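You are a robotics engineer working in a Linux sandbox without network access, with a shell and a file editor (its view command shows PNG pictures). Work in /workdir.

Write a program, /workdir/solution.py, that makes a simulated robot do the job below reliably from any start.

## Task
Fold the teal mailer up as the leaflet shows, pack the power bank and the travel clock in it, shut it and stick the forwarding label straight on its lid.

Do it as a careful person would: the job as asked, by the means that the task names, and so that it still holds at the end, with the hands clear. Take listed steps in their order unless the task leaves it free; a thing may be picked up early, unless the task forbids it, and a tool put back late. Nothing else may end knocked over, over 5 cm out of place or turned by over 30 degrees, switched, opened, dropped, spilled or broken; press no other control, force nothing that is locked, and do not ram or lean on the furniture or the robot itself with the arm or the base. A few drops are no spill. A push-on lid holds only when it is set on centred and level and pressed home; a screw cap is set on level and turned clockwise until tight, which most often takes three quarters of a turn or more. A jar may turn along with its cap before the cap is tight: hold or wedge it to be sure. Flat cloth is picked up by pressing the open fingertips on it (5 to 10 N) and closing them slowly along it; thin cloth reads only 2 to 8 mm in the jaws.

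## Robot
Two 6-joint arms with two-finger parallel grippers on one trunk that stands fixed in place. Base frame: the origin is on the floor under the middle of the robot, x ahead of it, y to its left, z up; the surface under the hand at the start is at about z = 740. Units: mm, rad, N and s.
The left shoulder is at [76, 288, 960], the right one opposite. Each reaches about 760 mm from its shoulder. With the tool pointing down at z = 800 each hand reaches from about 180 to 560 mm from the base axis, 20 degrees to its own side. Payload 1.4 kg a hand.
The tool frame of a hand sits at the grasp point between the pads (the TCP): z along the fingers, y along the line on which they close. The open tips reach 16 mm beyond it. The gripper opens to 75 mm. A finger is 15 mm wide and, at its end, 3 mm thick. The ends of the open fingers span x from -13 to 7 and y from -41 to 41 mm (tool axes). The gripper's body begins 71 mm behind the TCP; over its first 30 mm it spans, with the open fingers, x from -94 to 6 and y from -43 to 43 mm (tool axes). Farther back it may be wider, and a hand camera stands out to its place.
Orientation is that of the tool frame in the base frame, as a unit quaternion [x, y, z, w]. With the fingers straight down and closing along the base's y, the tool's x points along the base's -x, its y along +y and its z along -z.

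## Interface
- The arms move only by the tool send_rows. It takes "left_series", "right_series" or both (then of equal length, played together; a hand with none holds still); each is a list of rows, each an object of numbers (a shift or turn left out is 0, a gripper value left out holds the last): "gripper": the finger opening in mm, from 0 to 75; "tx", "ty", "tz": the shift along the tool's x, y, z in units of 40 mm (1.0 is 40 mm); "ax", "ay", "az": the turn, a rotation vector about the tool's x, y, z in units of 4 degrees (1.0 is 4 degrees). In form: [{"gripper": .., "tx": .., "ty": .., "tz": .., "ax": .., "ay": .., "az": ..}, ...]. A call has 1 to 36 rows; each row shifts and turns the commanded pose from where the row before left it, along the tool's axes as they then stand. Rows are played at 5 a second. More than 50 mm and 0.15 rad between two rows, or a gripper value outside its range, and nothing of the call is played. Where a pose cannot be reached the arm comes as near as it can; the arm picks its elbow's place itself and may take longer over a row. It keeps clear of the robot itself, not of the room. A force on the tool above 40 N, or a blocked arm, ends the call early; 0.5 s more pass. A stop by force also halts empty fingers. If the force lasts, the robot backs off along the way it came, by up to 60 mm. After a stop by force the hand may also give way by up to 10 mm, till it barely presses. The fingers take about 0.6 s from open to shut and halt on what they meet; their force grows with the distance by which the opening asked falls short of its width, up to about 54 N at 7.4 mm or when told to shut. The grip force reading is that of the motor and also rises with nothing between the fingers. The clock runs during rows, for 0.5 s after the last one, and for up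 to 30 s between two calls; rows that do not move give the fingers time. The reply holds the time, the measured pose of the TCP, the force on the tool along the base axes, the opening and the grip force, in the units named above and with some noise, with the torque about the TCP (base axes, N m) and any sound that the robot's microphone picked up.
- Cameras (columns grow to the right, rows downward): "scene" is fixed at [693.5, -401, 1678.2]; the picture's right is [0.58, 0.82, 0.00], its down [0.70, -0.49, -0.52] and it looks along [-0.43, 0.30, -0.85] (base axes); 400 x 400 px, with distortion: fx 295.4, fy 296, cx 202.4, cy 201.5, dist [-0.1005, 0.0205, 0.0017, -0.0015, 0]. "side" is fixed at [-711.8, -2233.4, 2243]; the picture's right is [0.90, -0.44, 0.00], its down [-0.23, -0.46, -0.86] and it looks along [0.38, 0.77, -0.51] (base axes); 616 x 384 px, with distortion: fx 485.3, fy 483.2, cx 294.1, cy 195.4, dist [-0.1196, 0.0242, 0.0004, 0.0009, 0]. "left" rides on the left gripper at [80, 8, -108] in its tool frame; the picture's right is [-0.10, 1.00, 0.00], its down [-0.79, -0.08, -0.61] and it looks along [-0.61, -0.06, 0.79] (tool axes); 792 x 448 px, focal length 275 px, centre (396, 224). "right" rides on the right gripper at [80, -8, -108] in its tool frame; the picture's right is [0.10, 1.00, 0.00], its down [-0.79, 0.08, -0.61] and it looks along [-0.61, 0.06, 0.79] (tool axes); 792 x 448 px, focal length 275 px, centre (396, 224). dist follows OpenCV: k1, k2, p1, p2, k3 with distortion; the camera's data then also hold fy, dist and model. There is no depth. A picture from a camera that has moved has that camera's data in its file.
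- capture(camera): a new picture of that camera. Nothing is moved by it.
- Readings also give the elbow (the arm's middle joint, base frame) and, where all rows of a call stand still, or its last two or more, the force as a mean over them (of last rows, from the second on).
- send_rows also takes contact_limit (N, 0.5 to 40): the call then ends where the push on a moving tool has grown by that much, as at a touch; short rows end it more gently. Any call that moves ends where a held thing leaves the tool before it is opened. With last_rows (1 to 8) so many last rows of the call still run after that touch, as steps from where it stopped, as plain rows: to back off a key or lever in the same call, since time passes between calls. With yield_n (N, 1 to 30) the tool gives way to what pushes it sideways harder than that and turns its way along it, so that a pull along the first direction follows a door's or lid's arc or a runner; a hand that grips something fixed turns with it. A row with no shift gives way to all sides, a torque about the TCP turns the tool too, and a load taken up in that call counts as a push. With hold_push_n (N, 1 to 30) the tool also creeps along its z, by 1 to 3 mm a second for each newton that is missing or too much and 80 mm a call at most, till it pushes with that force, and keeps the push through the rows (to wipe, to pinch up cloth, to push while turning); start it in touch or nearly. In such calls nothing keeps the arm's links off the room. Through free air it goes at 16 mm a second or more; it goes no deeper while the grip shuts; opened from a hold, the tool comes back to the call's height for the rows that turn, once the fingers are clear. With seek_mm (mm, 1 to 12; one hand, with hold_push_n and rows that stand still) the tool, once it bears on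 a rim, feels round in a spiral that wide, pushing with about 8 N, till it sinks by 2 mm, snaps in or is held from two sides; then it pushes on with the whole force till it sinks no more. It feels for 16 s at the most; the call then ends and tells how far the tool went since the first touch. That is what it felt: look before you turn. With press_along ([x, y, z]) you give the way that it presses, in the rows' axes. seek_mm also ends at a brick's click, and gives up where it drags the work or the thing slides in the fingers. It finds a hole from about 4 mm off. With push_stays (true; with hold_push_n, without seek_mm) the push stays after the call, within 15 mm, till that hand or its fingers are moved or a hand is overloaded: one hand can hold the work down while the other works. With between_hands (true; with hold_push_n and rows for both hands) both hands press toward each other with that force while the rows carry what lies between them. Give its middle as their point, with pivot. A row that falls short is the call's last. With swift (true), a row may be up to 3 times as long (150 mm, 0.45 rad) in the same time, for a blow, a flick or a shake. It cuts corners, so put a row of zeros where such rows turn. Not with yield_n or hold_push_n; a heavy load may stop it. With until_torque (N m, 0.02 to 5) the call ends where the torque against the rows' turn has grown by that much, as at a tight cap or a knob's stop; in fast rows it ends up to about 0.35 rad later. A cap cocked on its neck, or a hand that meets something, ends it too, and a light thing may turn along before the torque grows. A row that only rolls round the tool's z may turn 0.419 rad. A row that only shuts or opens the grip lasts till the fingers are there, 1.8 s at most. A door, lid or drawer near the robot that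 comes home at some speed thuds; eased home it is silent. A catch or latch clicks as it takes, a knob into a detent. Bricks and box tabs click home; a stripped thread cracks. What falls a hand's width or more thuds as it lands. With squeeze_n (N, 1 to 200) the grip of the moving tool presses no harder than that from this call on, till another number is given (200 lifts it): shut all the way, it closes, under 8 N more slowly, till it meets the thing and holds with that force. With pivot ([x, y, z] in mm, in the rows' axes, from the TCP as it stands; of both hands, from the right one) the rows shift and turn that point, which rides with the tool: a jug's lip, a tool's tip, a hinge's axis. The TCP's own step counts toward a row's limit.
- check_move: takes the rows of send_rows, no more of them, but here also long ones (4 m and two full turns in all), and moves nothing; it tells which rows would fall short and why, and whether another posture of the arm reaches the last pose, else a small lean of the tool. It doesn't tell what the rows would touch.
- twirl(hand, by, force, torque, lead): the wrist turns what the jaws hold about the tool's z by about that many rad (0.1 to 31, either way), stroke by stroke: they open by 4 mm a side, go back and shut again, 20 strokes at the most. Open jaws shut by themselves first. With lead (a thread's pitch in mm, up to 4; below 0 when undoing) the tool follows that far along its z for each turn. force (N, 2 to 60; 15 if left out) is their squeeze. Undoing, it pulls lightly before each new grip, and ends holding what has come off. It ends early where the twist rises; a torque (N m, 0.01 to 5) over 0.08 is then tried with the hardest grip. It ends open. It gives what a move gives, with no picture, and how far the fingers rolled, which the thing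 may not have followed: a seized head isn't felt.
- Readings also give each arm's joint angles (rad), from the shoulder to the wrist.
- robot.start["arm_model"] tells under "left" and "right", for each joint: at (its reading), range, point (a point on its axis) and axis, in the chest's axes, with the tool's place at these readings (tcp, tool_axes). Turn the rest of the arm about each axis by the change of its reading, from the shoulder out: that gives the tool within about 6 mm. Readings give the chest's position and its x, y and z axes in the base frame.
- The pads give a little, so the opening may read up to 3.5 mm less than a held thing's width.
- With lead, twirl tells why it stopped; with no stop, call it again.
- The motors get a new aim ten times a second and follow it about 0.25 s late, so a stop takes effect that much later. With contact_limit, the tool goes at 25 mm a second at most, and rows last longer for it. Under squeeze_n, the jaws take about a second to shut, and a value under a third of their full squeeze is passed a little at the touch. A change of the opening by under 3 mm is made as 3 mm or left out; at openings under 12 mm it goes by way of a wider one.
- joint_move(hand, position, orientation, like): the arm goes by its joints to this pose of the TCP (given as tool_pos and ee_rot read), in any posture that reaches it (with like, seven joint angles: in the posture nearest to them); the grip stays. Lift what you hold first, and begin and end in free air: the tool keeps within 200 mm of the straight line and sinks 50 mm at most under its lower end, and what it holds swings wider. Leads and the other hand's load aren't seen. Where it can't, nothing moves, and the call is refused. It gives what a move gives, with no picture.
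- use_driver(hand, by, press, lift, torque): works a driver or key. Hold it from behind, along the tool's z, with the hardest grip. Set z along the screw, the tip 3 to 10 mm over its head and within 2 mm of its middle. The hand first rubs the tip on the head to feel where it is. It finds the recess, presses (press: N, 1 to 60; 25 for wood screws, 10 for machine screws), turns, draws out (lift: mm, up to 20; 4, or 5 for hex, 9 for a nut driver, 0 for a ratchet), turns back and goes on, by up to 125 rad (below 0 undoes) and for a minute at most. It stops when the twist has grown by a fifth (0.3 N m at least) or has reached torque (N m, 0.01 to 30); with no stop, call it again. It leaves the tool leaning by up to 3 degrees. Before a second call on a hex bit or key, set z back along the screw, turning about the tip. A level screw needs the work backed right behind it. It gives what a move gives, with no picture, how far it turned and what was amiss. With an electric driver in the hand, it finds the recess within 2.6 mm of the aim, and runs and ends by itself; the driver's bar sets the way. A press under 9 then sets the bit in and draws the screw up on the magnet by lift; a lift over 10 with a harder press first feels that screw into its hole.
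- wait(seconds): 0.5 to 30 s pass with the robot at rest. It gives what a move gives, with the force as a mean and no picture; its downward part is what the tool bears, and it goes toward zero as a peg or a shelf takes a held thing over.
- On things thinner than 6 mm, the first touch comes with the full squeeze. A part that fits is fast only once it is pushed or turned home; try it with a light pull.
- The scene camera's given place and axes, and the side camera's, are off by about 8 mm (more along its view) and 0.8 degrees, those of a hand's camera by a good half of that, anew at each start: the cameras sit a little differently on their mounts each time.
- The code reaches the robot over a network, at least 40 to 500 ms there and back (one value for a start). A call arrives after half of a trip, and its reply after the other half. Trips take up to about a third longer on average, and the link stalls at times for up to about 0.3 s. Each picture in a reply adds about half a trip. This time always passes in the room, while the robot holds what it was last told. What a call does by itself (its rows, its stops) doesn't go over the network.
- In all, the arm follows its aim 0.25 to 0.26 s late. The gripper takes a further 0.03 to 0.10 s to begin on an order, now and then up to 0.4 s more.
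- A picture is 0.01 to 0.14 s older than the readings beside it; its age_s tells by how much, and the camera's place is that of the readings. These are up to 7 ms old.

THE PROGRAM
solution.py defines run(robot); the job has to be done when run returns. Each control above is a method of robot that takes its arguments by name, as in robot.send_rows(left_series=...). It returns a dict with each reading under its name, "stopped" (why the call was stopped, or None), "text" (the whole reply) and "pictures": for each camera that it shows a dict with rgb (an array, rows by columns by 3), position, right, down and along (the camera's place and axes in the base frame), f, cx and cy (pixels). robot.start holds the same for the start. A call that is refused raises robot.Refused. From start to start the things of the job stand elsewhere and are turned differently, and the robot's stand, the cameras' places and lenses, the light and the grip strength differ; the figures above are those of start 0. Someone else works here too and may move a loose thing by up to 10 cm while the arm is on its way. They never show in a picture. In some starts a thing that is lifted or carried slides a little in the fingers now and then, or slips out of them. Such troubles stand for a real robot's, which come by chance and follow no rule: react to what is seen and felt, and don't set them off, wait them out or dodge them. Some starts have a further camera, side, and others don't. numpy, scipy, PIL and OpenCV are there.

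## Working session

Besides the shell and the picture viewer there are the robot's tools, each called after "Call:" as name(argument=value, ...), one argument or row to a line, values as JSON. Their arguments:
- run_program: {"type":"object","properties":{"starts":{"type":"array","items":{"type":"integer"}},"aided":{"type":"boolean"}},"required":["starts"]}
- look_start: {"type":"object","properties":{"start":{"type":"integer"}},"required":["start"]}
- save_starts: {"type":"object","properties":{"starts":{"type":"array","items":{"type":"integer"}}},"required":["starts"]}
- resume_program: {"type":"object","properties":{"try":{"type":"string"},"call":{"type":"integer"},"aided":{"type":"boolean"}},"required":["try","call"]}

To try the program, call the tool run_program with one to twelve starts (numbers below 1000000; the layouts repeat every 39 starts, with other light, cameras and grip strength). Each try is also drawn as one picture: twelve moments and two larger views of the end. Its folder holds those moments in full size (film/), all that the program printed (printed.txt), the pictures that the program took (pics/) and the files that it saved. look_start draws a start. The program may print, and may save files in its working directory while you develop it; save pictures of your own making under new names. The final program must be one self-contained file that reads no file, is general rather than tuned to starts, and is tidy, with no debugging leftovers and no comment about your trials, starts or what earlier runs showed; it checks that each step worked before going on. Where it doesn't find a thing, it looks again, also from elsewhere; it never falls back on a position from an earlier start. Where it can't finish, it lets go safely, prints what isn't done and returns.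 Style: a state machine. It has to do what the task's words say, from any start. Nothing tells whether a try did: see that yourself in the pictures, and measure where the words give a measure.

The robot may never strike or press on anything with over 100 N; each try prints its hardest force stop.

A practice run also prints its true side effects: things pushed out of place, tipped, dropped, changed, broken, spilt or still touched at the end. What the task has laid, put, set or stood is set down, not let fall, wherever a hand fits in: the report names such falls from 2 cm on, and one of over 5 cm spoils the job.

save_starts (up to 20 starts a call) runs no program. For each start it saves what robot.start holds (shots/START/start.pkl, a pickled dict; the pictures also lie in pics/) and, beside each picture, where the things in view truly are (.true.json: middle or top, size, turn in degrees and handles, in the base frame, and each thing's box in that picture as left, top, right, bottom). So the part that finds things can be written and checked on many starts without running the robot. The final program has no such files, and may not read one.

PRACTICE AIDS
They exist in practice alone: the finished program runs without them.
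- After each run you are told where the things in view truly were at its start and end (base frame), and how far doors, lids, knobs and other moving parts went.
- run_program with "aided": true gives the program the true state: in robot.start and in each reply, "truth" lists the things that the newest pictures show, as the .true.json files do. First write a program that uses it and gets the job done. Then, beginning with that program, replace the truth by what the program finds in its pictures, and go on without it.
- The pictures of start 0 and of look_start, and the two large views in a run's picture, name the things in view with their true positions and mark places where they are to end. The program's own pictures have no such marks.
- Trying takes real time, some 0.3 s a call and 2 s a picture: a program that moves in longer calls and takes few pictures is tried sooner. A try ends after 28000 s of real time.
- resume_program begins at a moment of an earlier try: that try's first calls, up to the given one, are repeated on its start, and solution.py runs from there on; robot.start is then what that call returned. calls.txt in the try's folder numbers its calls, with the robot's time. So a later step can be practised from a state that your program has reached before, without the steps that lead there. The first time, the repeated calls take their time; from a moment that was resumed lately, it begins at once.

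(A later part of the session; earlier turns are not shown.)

```bash
cd /workdir && cat src/strokes.py src/repertoire.py
```

```text
# ---------------------------------------------------------------- strokes
#
# Most strokes are laid out in a crease's frame: x out along the unfolded panel, y along the crease, z the way
# it folds. The fingers close across the crease. 'side' is the end of the crease that the camera faces, 'lean'
# tilts the hand toward its camera, 'roll' tilts it the way the panel folds.

def length_of(name):
    return {'outer': WALL, 'front': FRONT_END - FLOOR_Y, 'tuck': TUCK_END - TUCK_Y}.get(name.rstrip('RL'), 50.6)


def side_panels(end):
    return [name + end for name in ('outer', 'top', 'inner', 'front_ear', 'back_ear')]


def across(side, lean, roll):
    return rot_y(-roll) @ pointing(-UP, vectors(0, side, 0)) @ rot_y(-lean)


def fingertip(lean, offset=0.0):
    """The tool point that touches first when the hand leans; offset picks a finger."""
    return vectors(np.clip(0.4 * lean, -4, 4), offset, 16)


def pinch_stroke(name, push=12.0, gap=6.0):
    """One fingertip bears on the card behind a crease and slides up to it; the other rolls the flap up by its edge."""
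    length, touches = length_of(name), (name, BLANK.names[BLANK.parent[BLANK.index[name]]])

    def build(shape, side, lean, along):
        crease, start = BLANK.crease(name, shape), shape[BLANK.index[name]]
        caught = length * sin(start) + CARD / 2

        def leg(rolls, heights, opening, press=0.0, inward=0.0, free=0.0):
            rolls, span = np.asarray(rolls, float), np.maximum(opening, length - 2)
            angles = np.degrees(np.arcsin(np.minimum((span * sin(rolls) + caught * cos(rolls)) / length, 0.95)))
            inner = length * cos(angles) + caught * sin(rolls) - (span - free) * cos(rolls)
            poses = crease @ placed(across(side, lean, rolls), vectors(inner, along, heights), fingertip(lean, -side * span / 2))
            return Leg(poses, opening, BLANK.changed(shape, **{name: angles}), fingertip(lean, -side * 28), touches,
                       push * np.asarray(press), -UP - inward * crease[:3, 0])
        rolls = np.array([0, 3, 7, 11, 15, 19, 24, 30, 36, 42]) * (1 - start / 80)
        return 0.05 * np.abs(lean - 10), {
            'near': leg(-2.4, [55, 9], WIDE, free=gap),
            'press': leg(-2.4, [5, 1, -2, -2, 0, 0, 0], WIDE, [0, 0, 0, 0, 0.3, 0.65, 1], free=gap),
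            'shut': leg([-2.4], 0, WIDE - gap - 3, 1, 0.15),
            'roll': leg(rolls, 0, np.maximum(63 - 3 * np.arange(10), 45), 1, 0.15),
            'open': leg([20, 13], 0, np.array([55, WIDE]), 0.7, free=np.array([0, gap])),
            'leave': leg([13, 8], [25, 60], WIDE, free=gap)}
    return build


def press_stroke(touches, height=0.0, opening=0.0, push=8.0):
    """The fingertips press down on level card."""
    def build(shape, x, y, facing, lean):
        def leg(heights, press=0.0):
            poses = placed(rot_z(facing) @ across(1, lean, 0), vectors(x, y, height + heights), fingertip(lean))
            return Leg(poses, opening, shape, fingertip(lean), touches, press)
        return 0.04 * np.abs(lean - 10), {
            'near': leg(np.array([50, 10])),
            'press': leg(np.array([4, 1, -1, -1, 0, 0, 0, 0]), push * np.array([0, 0, 0, 0.15, 0.3, 0.55, 0.8, 1]))}
    return build


def held(name, lean, side, along, depth, angles):
    """The tool's frame, in a crease's frame, with a flap between its fingers."""
    reach = length_of(name) - depth
    return placed(across(side, lean, angles - 90), vectors(reach * cos(angles), along, reach * sin(angles)), fingertip(lean))


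def bite_legs(name, shape, side, lean, along, slope, aloft=False):
    """The fingers come down a slope, one under a raised flap and one over it, and shut. Also gives their depth."""
    length, crease, start = length_of(name), BLANK.crease(name, shape), shape[BLANK.index[name]]
    R, point = across(side, lean, slope - 90), fingertip(lean)
    depth = 22.0 if aloft else np.minimum(24, (length * sin(start) - 7.5) / sin(slope))
    opening = 54.0 if aloft else 36.0
    aside = opening / 2 - (27 if name == 'tuck' else 6 if aloft else np.clip((start - 10) / 4, 2, 16))
    u = length * cos(start) - depth * cos(slope) - aside * sin(slope)
    z = length * sin(start) - depth * sin(slope) + aside * cos(slope)
    way, depth = np.array([60, 34]), np.minimum(depth + 5 * (not aloft), 24)
    outside = (u + way * cos(slope), z + way * sin(slope)) if start > 30 or aloft else (u + 26, z + np.array([40, 0]))
    return depth, {
        'near': Leg(crease @ placed(R, vectors(outside[0], along, outside[1]), point), opening, shape),
        'in': Leg(crease @ placed(R, vectors(u, along, z), point), opening, shape, touches=(name,)),
        'shut': Leg(crease @ held(name, lean, side, along, depth, slope), 0.0, shape, touches=(name,))}


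def wall_stroke(ear, end=156, rest=92, aloft=False, push=16):
    """A hand takes an ear by its faces, and by it folds the ear's wall right over and back upright."""
    wall = ear.split('_')[0]

    def build(shape, side, lean, along, slope, middle, last):
        depth, legs = bite_legs(ear, shape, side, lean, along, slope, aloft)

        def leg(angles, opening=0.0, back=0.0, press=0.0):
            bends = middle + np.where(angles < 90, slope - middle, 1.1 * (middle - last)) * cos(angles)
            poses = BLANK.crease(ear, BLANK.changed(shape, **{wall: angles})) @ held(ear, lean, side, along, depth, bends)
            part = Leg(backed(poses, back), opening, BLANK.changed(shape, **{wall: angles, ear: bends}),
                       touches=(ear, 'wing' + ear[-1]), press=press)
            part.alone = True
            return part
        start = shape[BLANK.index[wall]]
        for part in legs.values():
            part.raised = 16.0 * (aloft and start < 30)
        legs.update(over=leg(np.linspace(start + 14, end - 12, 10), press=np.linspace(1, 4, 10)),
                    iron=leg(np.full(3, end), press=push * np.array([0.5, 0.8, 1])),
                    back=leg(np.linspace(end - 16, rest, 4), press=np.linspace(5, 1, 4)),
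                    leave=leg(np.array([rest, rest]), 36.0, [15, 50]))
        return 0.08 * np.abs(slope - 35) + 0.05 * np.abs(last), legs
    return build


def flap_stroke(name, end=154, push=16):
    """A hand takes a raised flap by its faces, folds it right over and brings it back upright."""
    def build(shape, side, lean, along):
        start = shape[BLANK.index[name]]
        depth, legs = bite_legs(name, shape, side, lean, along, start)

        def leg(angles, opening=0.0, back=0.0, press=0.0):
            poses = BLANK.crease(name, shape) @ held(name, lean, side, along, depth, angles)
            return Leg(backed(poses, back), opening,
                       BLANK.changed(shape, **{name: angles}), touches=(name,), press=press)
        legs.update(over=leg(np.linspace(start + 24, end - 10, 6), press=np.linspace(1, 4, 6)),
                    iron=leg(np.full(3, end), press=push * np.array([0.5, 0.8, 1])),
                    back=leg(np.linspace(end - 16, 92, 4), press=np.linspace(5, 1, 4)),
                    leave=leg(np.array([90, 90]), 36.0, [15, 50]))
        return 0.05 * np.abs(lean), legs
    return build


def clamp_stroke(name, push, upright=None):
    """A hand takes a standing wall, or a rolled side, by its faces, and bears down on it."""
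    layers, touches = (3.4, side_panels(name[-1])) if name.startswith('outer') else (0.0, (name,))

    def build(shape, side, lean, along):
        crease, start = BLANK.crease(name, shape) @ frame(None, (-layers, 0, 0)), shape[BLANK.index[name]]

        def leg(angle, back, opening, press=0.0):
            poses = backed(crease @ held(name, lean, side, along, 24, angle), back)
            return Leg(poses, opening, BLANK.changed(shape, **{name: angle}), touches=touches, press=press)
        return 0.05 * np.abs(lean - 10), {
            'near': leg(start, [70, 42], 30.0), 'in': leg(start, [0], 30.0), 'press': leg(upright or start, [0], 0.0, push)}
    return build


def poke_stroke(name, end, sink=0.0, radius=37.0, push=1.0, rest=78):
    """The shut fingertips push a flap right over, and let it come back."""
    point = np.array([0, 0, 12.0])

    def build(shape, up, along, lean, twist, first, last):
        crease, start = BLANK.crease(name, shape), shape[BLANK.index[name]]

        def leg(angles, gap, press=0.0, back=0.0):
            slopes = first + (last - first) * np.clip(angles / 130, 0, 1)
            R = across(up, lean, slopes - 90) @ rot_z(twist)
            place = vectors(radius * cos(angles) + gap * sin(angles), along, radius * sin(angles) - gap * cos(angles))
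            way = rotate(crease[:3, :3], vectors(-sin(angles), 0, cos(angles))) - sink * np.clip(angles / 45 - 1.5, 0, 1)[:, None] * UP
            poses = backed(crease @ placed(R, place, point), back)
            return Leg(poses, 0.0, BLANK.changed(shape, **{name: angles}), point, (name,) * int(np.min(gap) < 10), press, way)
        over, back = np.linspace(start, end, 9), np.linspace(end - 18, rest, 4)
        return 0.05 * np.abs(first + 35) + 0.04 * np.abs(last - 45) + 0.06 * np.abs(lean - 35), {
            'near': leg(np.array([start, start]), np.array([24, 22]), back=[45, 0]),
            'over': leg(over, 6, push * np.clip((over - start) / 25, 0, 1)),
            'back': leg(back, 6, push * (back - rest) / 70),
            'leave': leg(np.array([rest, rest]), 9, back=[5, 55])}
    return build


def roll_stroke(end, first=35.0, moment=160.0):
    """One fingertip rolls a side up and over; the other finger backs the outer wall, and the two shut on it."""
    panels = [name + end for name in ('outer', 'top', 'inner')]

    def build(shape, side, lean, along):
        crease, shape = BLANK.crease(panels[0], shape), BLANK.changed(shape, front=88.0, back=88.0)

        def leg(outer, top, inner, radius, slopes, load=0.0, drag=0.0, back=0.0, opening=None):
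            outer, top, inner, radius, slopes = (np.asarray(v, float) for v in (outer, top, inner, radius, slopes))
            shapes, flap = BLANK.changed(shape, **dict(zip(panels, (outer, top, inner)))), outer + top + inner
            u = WALL * cos(outer) + 7 * cos(outer + top) + radius * cos(flap) + 3 * sin(flap)
            z = WALL * sin(outer) + 7 * sin(outer + top) + radius * sin(flap) - 3 * cos(flap)
            if opening is None:
                opening = np.where(flap > 140, (6 - u) / sin(slopes), np.clip(z - 25, 4, 50))
            point = fingertip(lean, -side * opening / 2)
            poses = crease @ placed(across(side, lean, slopes - 90), vectors(u, along, z), point)
            lever = np.where(top > 25, radius + 7 * (inner < 20), np.hypot(u, z))
            way = vectors(-sin(flap) * (flap < 180), 0, cos(flap)) + drag * vectors(cos(flap), 0, sin(flap))
            return Leg(backed(poses, back), opening, shapes, fingertip(lean), panels,
                       load * moment / lever, rotate(crease[:3, :3], way))
        rise = np.array([12, 24, 38, 52, 66, 80, 90, 90])
        return 0.06 * np.abs(lean - 20), {
            'near': leg([5, 5], 0, 0, 44, first, back=[70, 30]),
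            'up': leg(rise, [0, 0, 2, 4, 6, 7, 8, 30], [0, 0, 2, 4, 6, 6, 6, 8], [44, 44, 44, 42, 40, 38, 36, 34],
                      first + (58 - first) * np.clip(rise / 45 - 1, 0, 1), load=1),
            'over': leg(90, [50, 70, 88, 90], [10, 12, 16, 32], 33, [58, 62, 68, 74], load=1),
            'down': leg(90, 90, [48, 62, 74], [36, 40, 44], [82, 90, 90], load=1, drag=1),
            'shut': leg(90, 90, [88], 48, 90),
            'leave': leg([90, 90], 90, 88, 48, 90, back=[0, 75], opening=30.0)}
    return build


def nudge_stroke(end, radius=125.0, upright=104.0):
    """The shut fingertips push the back wall upright, from behind a wing."""
    point, s = np.array([0, 0, 12.0]), 1 if end == 'R' else -1

    def build(shape, lean, slope, twist):
        crease, start = BLANK.crease('back', shape), shape[BLANK.index['back']]

        def leg(angles, gap, back=0.0):
            angles = np.asarray(angles, float)
            place = vectors(radius * cos(angles) + gap * sin(angles), -s * 108, radius * sin(angles) - gap * cos(angles))
            poses = crease @ placed(across(-s, lean, slope - 90) @ rot_z(twist), place, point)
            return Leg(backed(poses, back), 0.0, BLANK.changed(shape, back=angles),
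                       point, ('wing' + end,))
        return 0.05 * np.abs(slope - 50), {
            'near': leg([start, start], 20, [50, 0]), 'push': leg(np.linspace(start, upright, 4), 6),
            'leave': leg([84, 84], 20, [0, 50])}
    return build


def seat_stroke(end, push=20.0):
    """The fingertips press across a rolled side's ridge, so that its tabs go home."""
    def build(shape, facing, tilt, along):
        R = rot_x(tilt) @ rot_z(facing) @ across(1, 0, 0)

        def leg(heights, press=0.0):
            poses = placed(R, vectors(SIGN[end] * (FLOOR_X - 5), along, heights), TIP_END)
            return Leg(poses, 0.0, shape, TIP_END, side_panels(end), press)
        return 0.05 * np.abs(tilt) + 0.05 * np.abs(along), {
            'near': leg(np.array([115, 74])), 'press': leg(np.array([63, 63, 63, 63]), push * np.array([0, 0.3, 0.7, 1]))}
    return build


def thing_stroke(pose, half, slack=20.0):
    """A hand takes a flat thing across its width, or sets it down; the pose is that of its underside."""
    def build(shape, facing, lean, tilt, skew, along):
        R = rot_z(skew) @ rot_y(tilt) @ across(facing, lean, 0)
        opening = np.minimum(2 * half[0] + slack + 0.8 * np.abs(skew), WIDE)
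        grip = pose @ placed(R, vectors(0, along - 4 * facing * sin(lean), 3.5 + (half[0] + 6) * np.abs(sin(tilt))), fingertip(lean))

        def leg(heights, press=0.0):
            return Leg(frame(None, np.reshape(heights, (-1, 1)) * UP) @ grip, opening, shape, fingertip(lean), ('floor',), press)
        return 0.05 * np.abs(lean - 25) + 0.6 * np.abs(tilt) + 0.3 * np.abs(skew) + 0.1 * np.abs(along), {
            'near': leg([85, 30]), 'in': leg([5, 0], np.array([0, 1]))}
    return build


def tuck_stroke(end=110.0):
    """A hand takes the tuck flap by its faces and folds it forward while the lid leans back."""
    def build(shape, side, lean, along, slope, back):
        depth, legs = bite_legs('tuck', shape, side, lean, along, slope, aloft=True)

        def leg(lids, tucks, opening=0.0, away=0.0, press=0.0):
            both = BLANK.changed(shape, lid=lids, tuck=tucks)
            poses = BLANK.crease('tuck', both) @ held('tuck', lean, side, along, depth, tucks)
            return Leg(backed(poses, away), opening, both, touches=('tuck',), press=press)
        t = np.linspace(0.25, 1, 4)
        legs.update(over=leg(-back * t, slope + (end - slope) * t, press=5),
                    back=leg(-back * (1 - t), end * (1 - 0.45 * t), press=4 * (1 - t)),
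                    leave=leg(0 * back, np.full(2, 0.55 * end), 36.0, [15, 50]))
        return 0.05 * np.abs(lean) + 0.2 * back, legs
    return build


def curl_stroke(name, radius=36.0, push=4.0, rest=90):
    """One fingertip rolls a flap over; the other gets behind the panel that bears it, and the two shut on both."""
    touches = (name, 'lid', 'tuck')

    def build(shape, side, lean, along, first, last):
        crease, start = BLANK.crease(name, shape), shape[BLANK.index[name]]

        def leg(angles, gap, press=0.0, back=0.0):
            angles = np.asarray(angles, float)
            slopes = first + (last - first) * np.clip(angles / 130, 0, 1)
            reach, give = np.interp(angles, [20, 80], [radius + 4, radius]), np.interp(angles, [0, 25, 80, 115], [0, 10, 10, 0])
            u, z = reach * cos(angles) + gap * sin(angles), reach * sin(angles) - gap * cos(angles) + give * (gap < 10)
            opening = np.interp(angles, [95, 140, 180], [radius + 22, radius * sin(140) + 6, 0]) + 4 * (angles > 165)
            poses = crease @ placed(across(side, lean, slopes - 90), vectors(u, along, z), fingertip(lean, -side * opening / 2))
            way = rotate(crease[:3, :3], vectors(-sin(angles), 0, cos(angles) * (angles < 90)))
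            return Leg(backed(poses, back), opening, BLANK.changed(shape, **{name: angles}),
                       fingertip(lean), touches, press, way)
        over, back = np.linspace(start, 145, 8), np.linspace(150, rest, 4)
        return 0.05 * np.abs(first + 20) + 0.2 * np.abs(last) + 0.04 * np.abs(np.abs(lean) - 30), {
            'near': leg([start, start], np.array([20, 14]), back=[45, 0]),
            'over': leg(over, 3, push * np.clip((over - start) / 25, 0, 1)),
            'shut': leg([160, 172], 2),
            'back': leg(back, 3, push * (back - rest) / 70),
            'leave': leg([rest, rest], 14, back=[5, 55])}
    return build


def close_stroke(bend=112.0, radius=37.0, behind=50.0):
    """One finger bends the tuck in and the other lowers the lid, till the tuck is behind the front wall; then it presses."""
    chord = radius * cos(bend) + CARD / 2 * sin(bend) + behind, radius * sin(bend) + CARD / 2 * (1 - cos(bend))
    span, pitch = np.hypot(*chord), np.degrees(np.arctan2(*chord))

    def build(shape, side, lean, along):
        def leg(lids, tucks, pitches, opening, place, finger, inward=0.0, down=0.0, back=0.0):
            lids, tucks = np.broadcast_arrays(np.asarray(lids, float), np.asarray(tucks, float))
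            both, opening = BLANK.changed(shape, lid=lids, tuck=tucks), np.asarray(opening, float)
            R, crease = across(side, lean, -90 - np.asarray(pitches)), BLANK.crease('tuck', both)
            poses = crease @ placed(R, vectors(place[0], along, place[1]), fingertip(lean, finger * side * opening / 2))
            way = rotate(crease[..., :3, :3], vectors(-np.asarray(inward), 0, down))
            return Leg(backed(poses, back), opening, both, fingertip(lean), ('lid', 'tuck'), 1.0, way)

        def on_tuck(lids, tucks, gap=CARD / 2, **rest):
            tucks = np.asarray(tucks, float)
            place = radius * cos(tucks) + gap * sin(tucks), radius * sin(tucks) - gap * cos(tucks)
            opening = span + 0.45 * (bend - np.maximum(tucks, 92))
            return leg(lids, tucks, np.interp(tucks, [45, 100], [0, pitch]), opening, place, -1, **rest)

        def on_lid(lids, pitches, opening, **rest):
            return leg(lids, 90.0, pitches, opening, (-behind, -CARD / 2), 1, **rest)
        lid, tuck = shape[BLANK.index['lid']], shape[BLANK.index['tuck']]
        return 0.05 * np.abs(lean) + 0.05 * np.abs(along), {
            'near': on_tuck(lid, [tuck, tuck], np.array([14, 10]), back=[50, 0]),
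            'over': on_tuck(lid + np.linspace(0, 12, 5), np.linspace(tuck, 96, 5), inward=[0, 1.5, 3.5, 5, 5], down=[0, 0.5, 0.5, 0, -0.5]),
            'shut': on_tuck(lid + 14, [(96 + bend) / 2, bend], inward=4.5),
            'swing': on_tuck(np.linspace(lid + 14, 50, 4)[1:], np.full(3, bend), inward=[4, 3.5, 3], down=1.2),
            'lower': on_tuck([56, 63, 69], np.full(3, bend), inward=3, down=1.2),
            'press': on_lid([71, 74, 82, 92, 92], [58, 72, 80, 80, 80], [span, span + 6, 72, 72, 72], inward=[1.5, 0, 0, 0, 0], down=[3, 3.5, 4, 5, 8]),
            'leave': on_lid([90, 90], 80, 72, back=[12, 70])}
    return build


LABEL = np.array([35.0, 50.0])
LABEL_BITE, OVERHANG = 17.0, 24.0
LID_TOP, FEEDER_TOP = WALL + CARD / 2, TABLE_Z + 75
LABEL_PLACE = frame(rot_z(-90), (17.0, 1.0, LID_TOP))


def label_grip(side, lean, slope, place):
    return placed(across(side, lean, slope - 90), place, fingertip(lean))


def peel_stroke(edge):
    """The fingers bend the label's overhang up between them and peel it off; edge is the feeder's, x pointing off it."""
    def build(shape, side, lean, slope, along):
        def leg(slopes, out, opening, up=0.0, pull=0.0):
            poses = edge @ label_grip(side, lean, slopes, vectors(out * cos(slopes), along, out * sin(slopes) + up))
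            return Leg(poses, opening, shape, fingertip(lean), press=pull, way=edge[:3, :3] @ vectors(cos(70), 0, sin(70)))
        bends, steep = slope * np.array([1, 0.8, 0.55, 0]), np.maximum(slope, [40, 55, 55])
        depths, gaps = np.minimum(OVERHANG * cos(bends) - 11, OVERHANG - LABEL_BITE), 2 * OVERHANG * sin(bends)
        return 0.15 * np.abs(slope - 25) + 0.12 * np.abs(lean), {
            'near': leg(slope, np.array([70, 36]), gaps[..., :1] + 22),
            'in': leg(slope, depths[..., :1], gaps[..., :1] + 22),
            'shut': leg(slope, depths, gaps),
            'peel': leg(steep, OVERHANG - LABEL_BITE, 0.0, pull=np.array([3, 5, 6])),
            'lift': leg(steep[..., -1:], np.array([17, 24, 34, 42]), 0.0, np.array([11, 30, 47, 65]), np.array([5, 4, 2, 0]))}
    return build


def lay_stroke(shape, side, lean, slope, along):
    """A hand lays the label on the lid, its drooping far corner first, and draws its finger out from under it."""
    def leg(heights, opening, out=0.0):
        slack = np.minimum(heights, 50) ** 2 / 170 * (opening == 0)
        place = vectors(LABEL[0] - LABEL_BITE + out - 0.9 * slack, along - 0.44 * np.sign(along) * slack, heights)
        return Leg(LABEL_PLACE @ label_grip(side, lean, slope, place), opening, shape, fingertip(lean), BLANK.names)
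    return 0.3 * (slope - 20), {
        'near': leg(np.array([90, 72]), 0.0),
        'down': leg(np.array([58, 46, 34, 20, 5.5]), 0.0),
        'out': leg(np.array([7, 7, 12, 45]), 10.0, np.array([2, 20, 45, 60]))}


# ---------------------------------------------------------------- the folds: strokes, holds and stations

class Fold:
    """Strokes for one piece of work, holds for the other hand, stations (hand, x, y, yaw), and the room that will do."""

    def __init__(self, works, holds, *stations, ample=9.0):
        self.works, self.holds, self.stations, self.ample = works, holds, stations, ample


def station(end, x, y, yaw):
    """A station for the right hand at the R end, or its mirror image for the left hand at the L end."""
    return ('right', x, y, yaw) if end == 'R' else ('left', x, -y, -180 - yaw)


BOTH, ROUND = (1, -1), range(0, 360, 30)
FLAT = ['floor'] + [name + end for name in ('outer', 'top', 'inner') for end in SIGN]
FIRST_EAR, BACK_EAR, FLAT_PLACE = 'front_earL', 'back_earR', (400, -40, -119)
UPRIGHT = 88.5

DRAGS = [Family(press_stroke(BLANK.names, push=6.0), x=[x], y=[y], facing=ROUND, lean=(5, 20))
         for x, y in ((-180, 0), (-120, 0), (-45, 0), (45, 0), (120, 0), (180, 0), (0, -20), (-40, 90), (40, 90), (-45, 175), (45, 175), (0, 245))]
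FLAP_HOLD = [Family(press_stroke(FLAT, opening=50.0, push=10.0), x=(80, 120), y=[0], facing=ROUND, lean=(10, 25))]
FRONT_CLAMP = [Family(clamp_stroke('front', 7.0, UPRIGHT), side=BOTH, lean=(0, 15, 30, 42), along=(-40, -22, 22, 40))]
SIDE_CLAMP = {end: [Family(clamp_stroke('outer' + end, 9.0), side=BOTH, lean=(15, 30, 45, 55), along=(-20, 0, 20))] for end in SIGN}
TRAY_CLAMP = FRONT_CLAMP + SIDE_CLAMP['R'] + SIDE_CLAMP['L']

RAISE_EAR = Fold([Family(pinch_stroke(FIRST_EAR), side=BOTH, lean=(0, 10, 20), along=[78])], [], ('left', *FLAT_PLACE))
RAISE_FRONT = Fold([Family(wall_stroke(FIRST_EAR, 104, 52), side=[1], lean=[40], along=[98], slope=[45], middle=[0], last=[0])],
                   FLAP_HOLD, ('left', *FLAT_PLACE))
FOLD_FRONT = Fold([Family(flap_stroke('front'), side=[1], lean=(20, 30, 40, 50), along=(-50, -25, 25, 50))], [], ('right', *FLAT_PLACE), ample=7)
FOLD_BACK = Fold([Family(wall_stroke(BACK_EAR, aloft=True), side=[-1], lean=(-32, -26, -20), along=[100], slope=[50], middle=[0],
                         last=[-25])], FRONT_CLAMP, ('right', 430, 10, -123), ample=4.5)
NUDGE = Fold([Family(nudge_stroke(end), lean=(20, 35, 50, 60), slope=(50, 65, 80, 90), twist=ROUND) for end in SIGN], FRONT_CLAMP,
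             *(station(end, 420, 20, yaw) for end in SIGN for yaw in (-90, -120)), ample=6)
FOLD_EAR, ROLL, SEAT, CURL = {}, {}, {}, {}
for END, S in SIGN.items():
    FOLD_EAR['back_ear' + END] = Fold(
        [Family(poke_stroke('back_ear' + END, 160, sink=0.5), up=[S], along=(76 * S, 82 * S), lean=(35, 45, 55), twist=ROUND,
                first=(-20, -5, 10), last=(15, 30))], FRONT_CLAMP, station(END, 420, 20, -122), ample=4.5)
    FOLD_EAR['front_ear' + END] = Fold(
        [Family(poke_stroke('front_ear' + END, 156), up=BOTH, along=[-90 * S], lean=(20, 32, 45, 58), twist=ROUND,
                first=(-35, -20, -5), last=(15, 30, 45))], FRONT_CLAMP, station(END, 420, 20, -106))
    ROLL[END] = Fold([Family(roll_stroke(END), side=BOTH, lean=(10, 20, 30), along=(-15, 0, 15))], FRONT_CLAMP, station(END, 420, 20, -90))
    SEAT[END] = [Family(seat_stroke(END), facing=(90, 270), tilt=(-15, 0, 15), along=(-10, 0, 10))]
    CURL[END] = Fold([Family(curl_stroke('wing' + END), side=BOTH, lean=(-50, -35, -20, 0, 20, 35, 50), along=[165 * S],
                             first=(-35, -20, 0), last=(0, 12))], SIDE_CLAMP['L' if END == 'R' else 'R'], station(END, 430, 0, -130), ample=4.5)
BEND_TUCK = Fold([Family(tuck_stroke(), side=BOTH, lean=range(-45, 46, 15), along=(-25, 0, 25), slope=(3, 15, 30), back=(10, 20, 30, 40))],
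                 TRAY_CLAMP, station('L', 430, 10, -133), station('R', 430, 10, -133))
SHUTTING_PLACE = 'right', 420, -30, -130
SHUT = Fold([Family(close_stroke(), side=BOTH, lean=range(-30, 31, 15), along=(-25, 0, 25))], [], SHUTTING_PLACE)
PRESS_LID = Fold([Family(press_stroke(BLANK.names, WALL, 40.0, 12.0), x=[0], y=[-38], facing=ROUND, lean=(0, 15, 30))], [], SHUTTING_PLACE)

SLOT, PACKING_PLACE = 28.5, ('right', 420, 20, -92)
LEVEL_GRIP = dict(facing=BOTH, tilt=(0, 5, -5), skew=(0, 10, -10), along=[0])
ANY_GRIP = dict(facing=BOTH, lean=(25, 35, 45), tilt=(0, 5, -5, 10, -10), skew=(0, 10, -10, 18, -18), along=(0, 15, -15))
PARKING = np.array(list(itertools.product(range(290, 531, 40), range(-520, -279, 30), [TABLE_Z])))

LABEL_GRIP = dict(side=BOTH, lean=range(-30, 31, 10), slope=(25, 35, 45, 55, 62, 70), along=(42, -42))
PIN, *DABS = ([Family(press_stroke(BLANK.names, WALL), x=[LABEL_PLACE[0, 3] + x], y=[LABEL_PLACE[1, 3] + y], facing=ROUND, lean=(0, 15, 30, 45))]
              for x, y in ((0, 12), (0, -24), (-40, -24), (40, -24), (40, 24), (-40, 24)))
```

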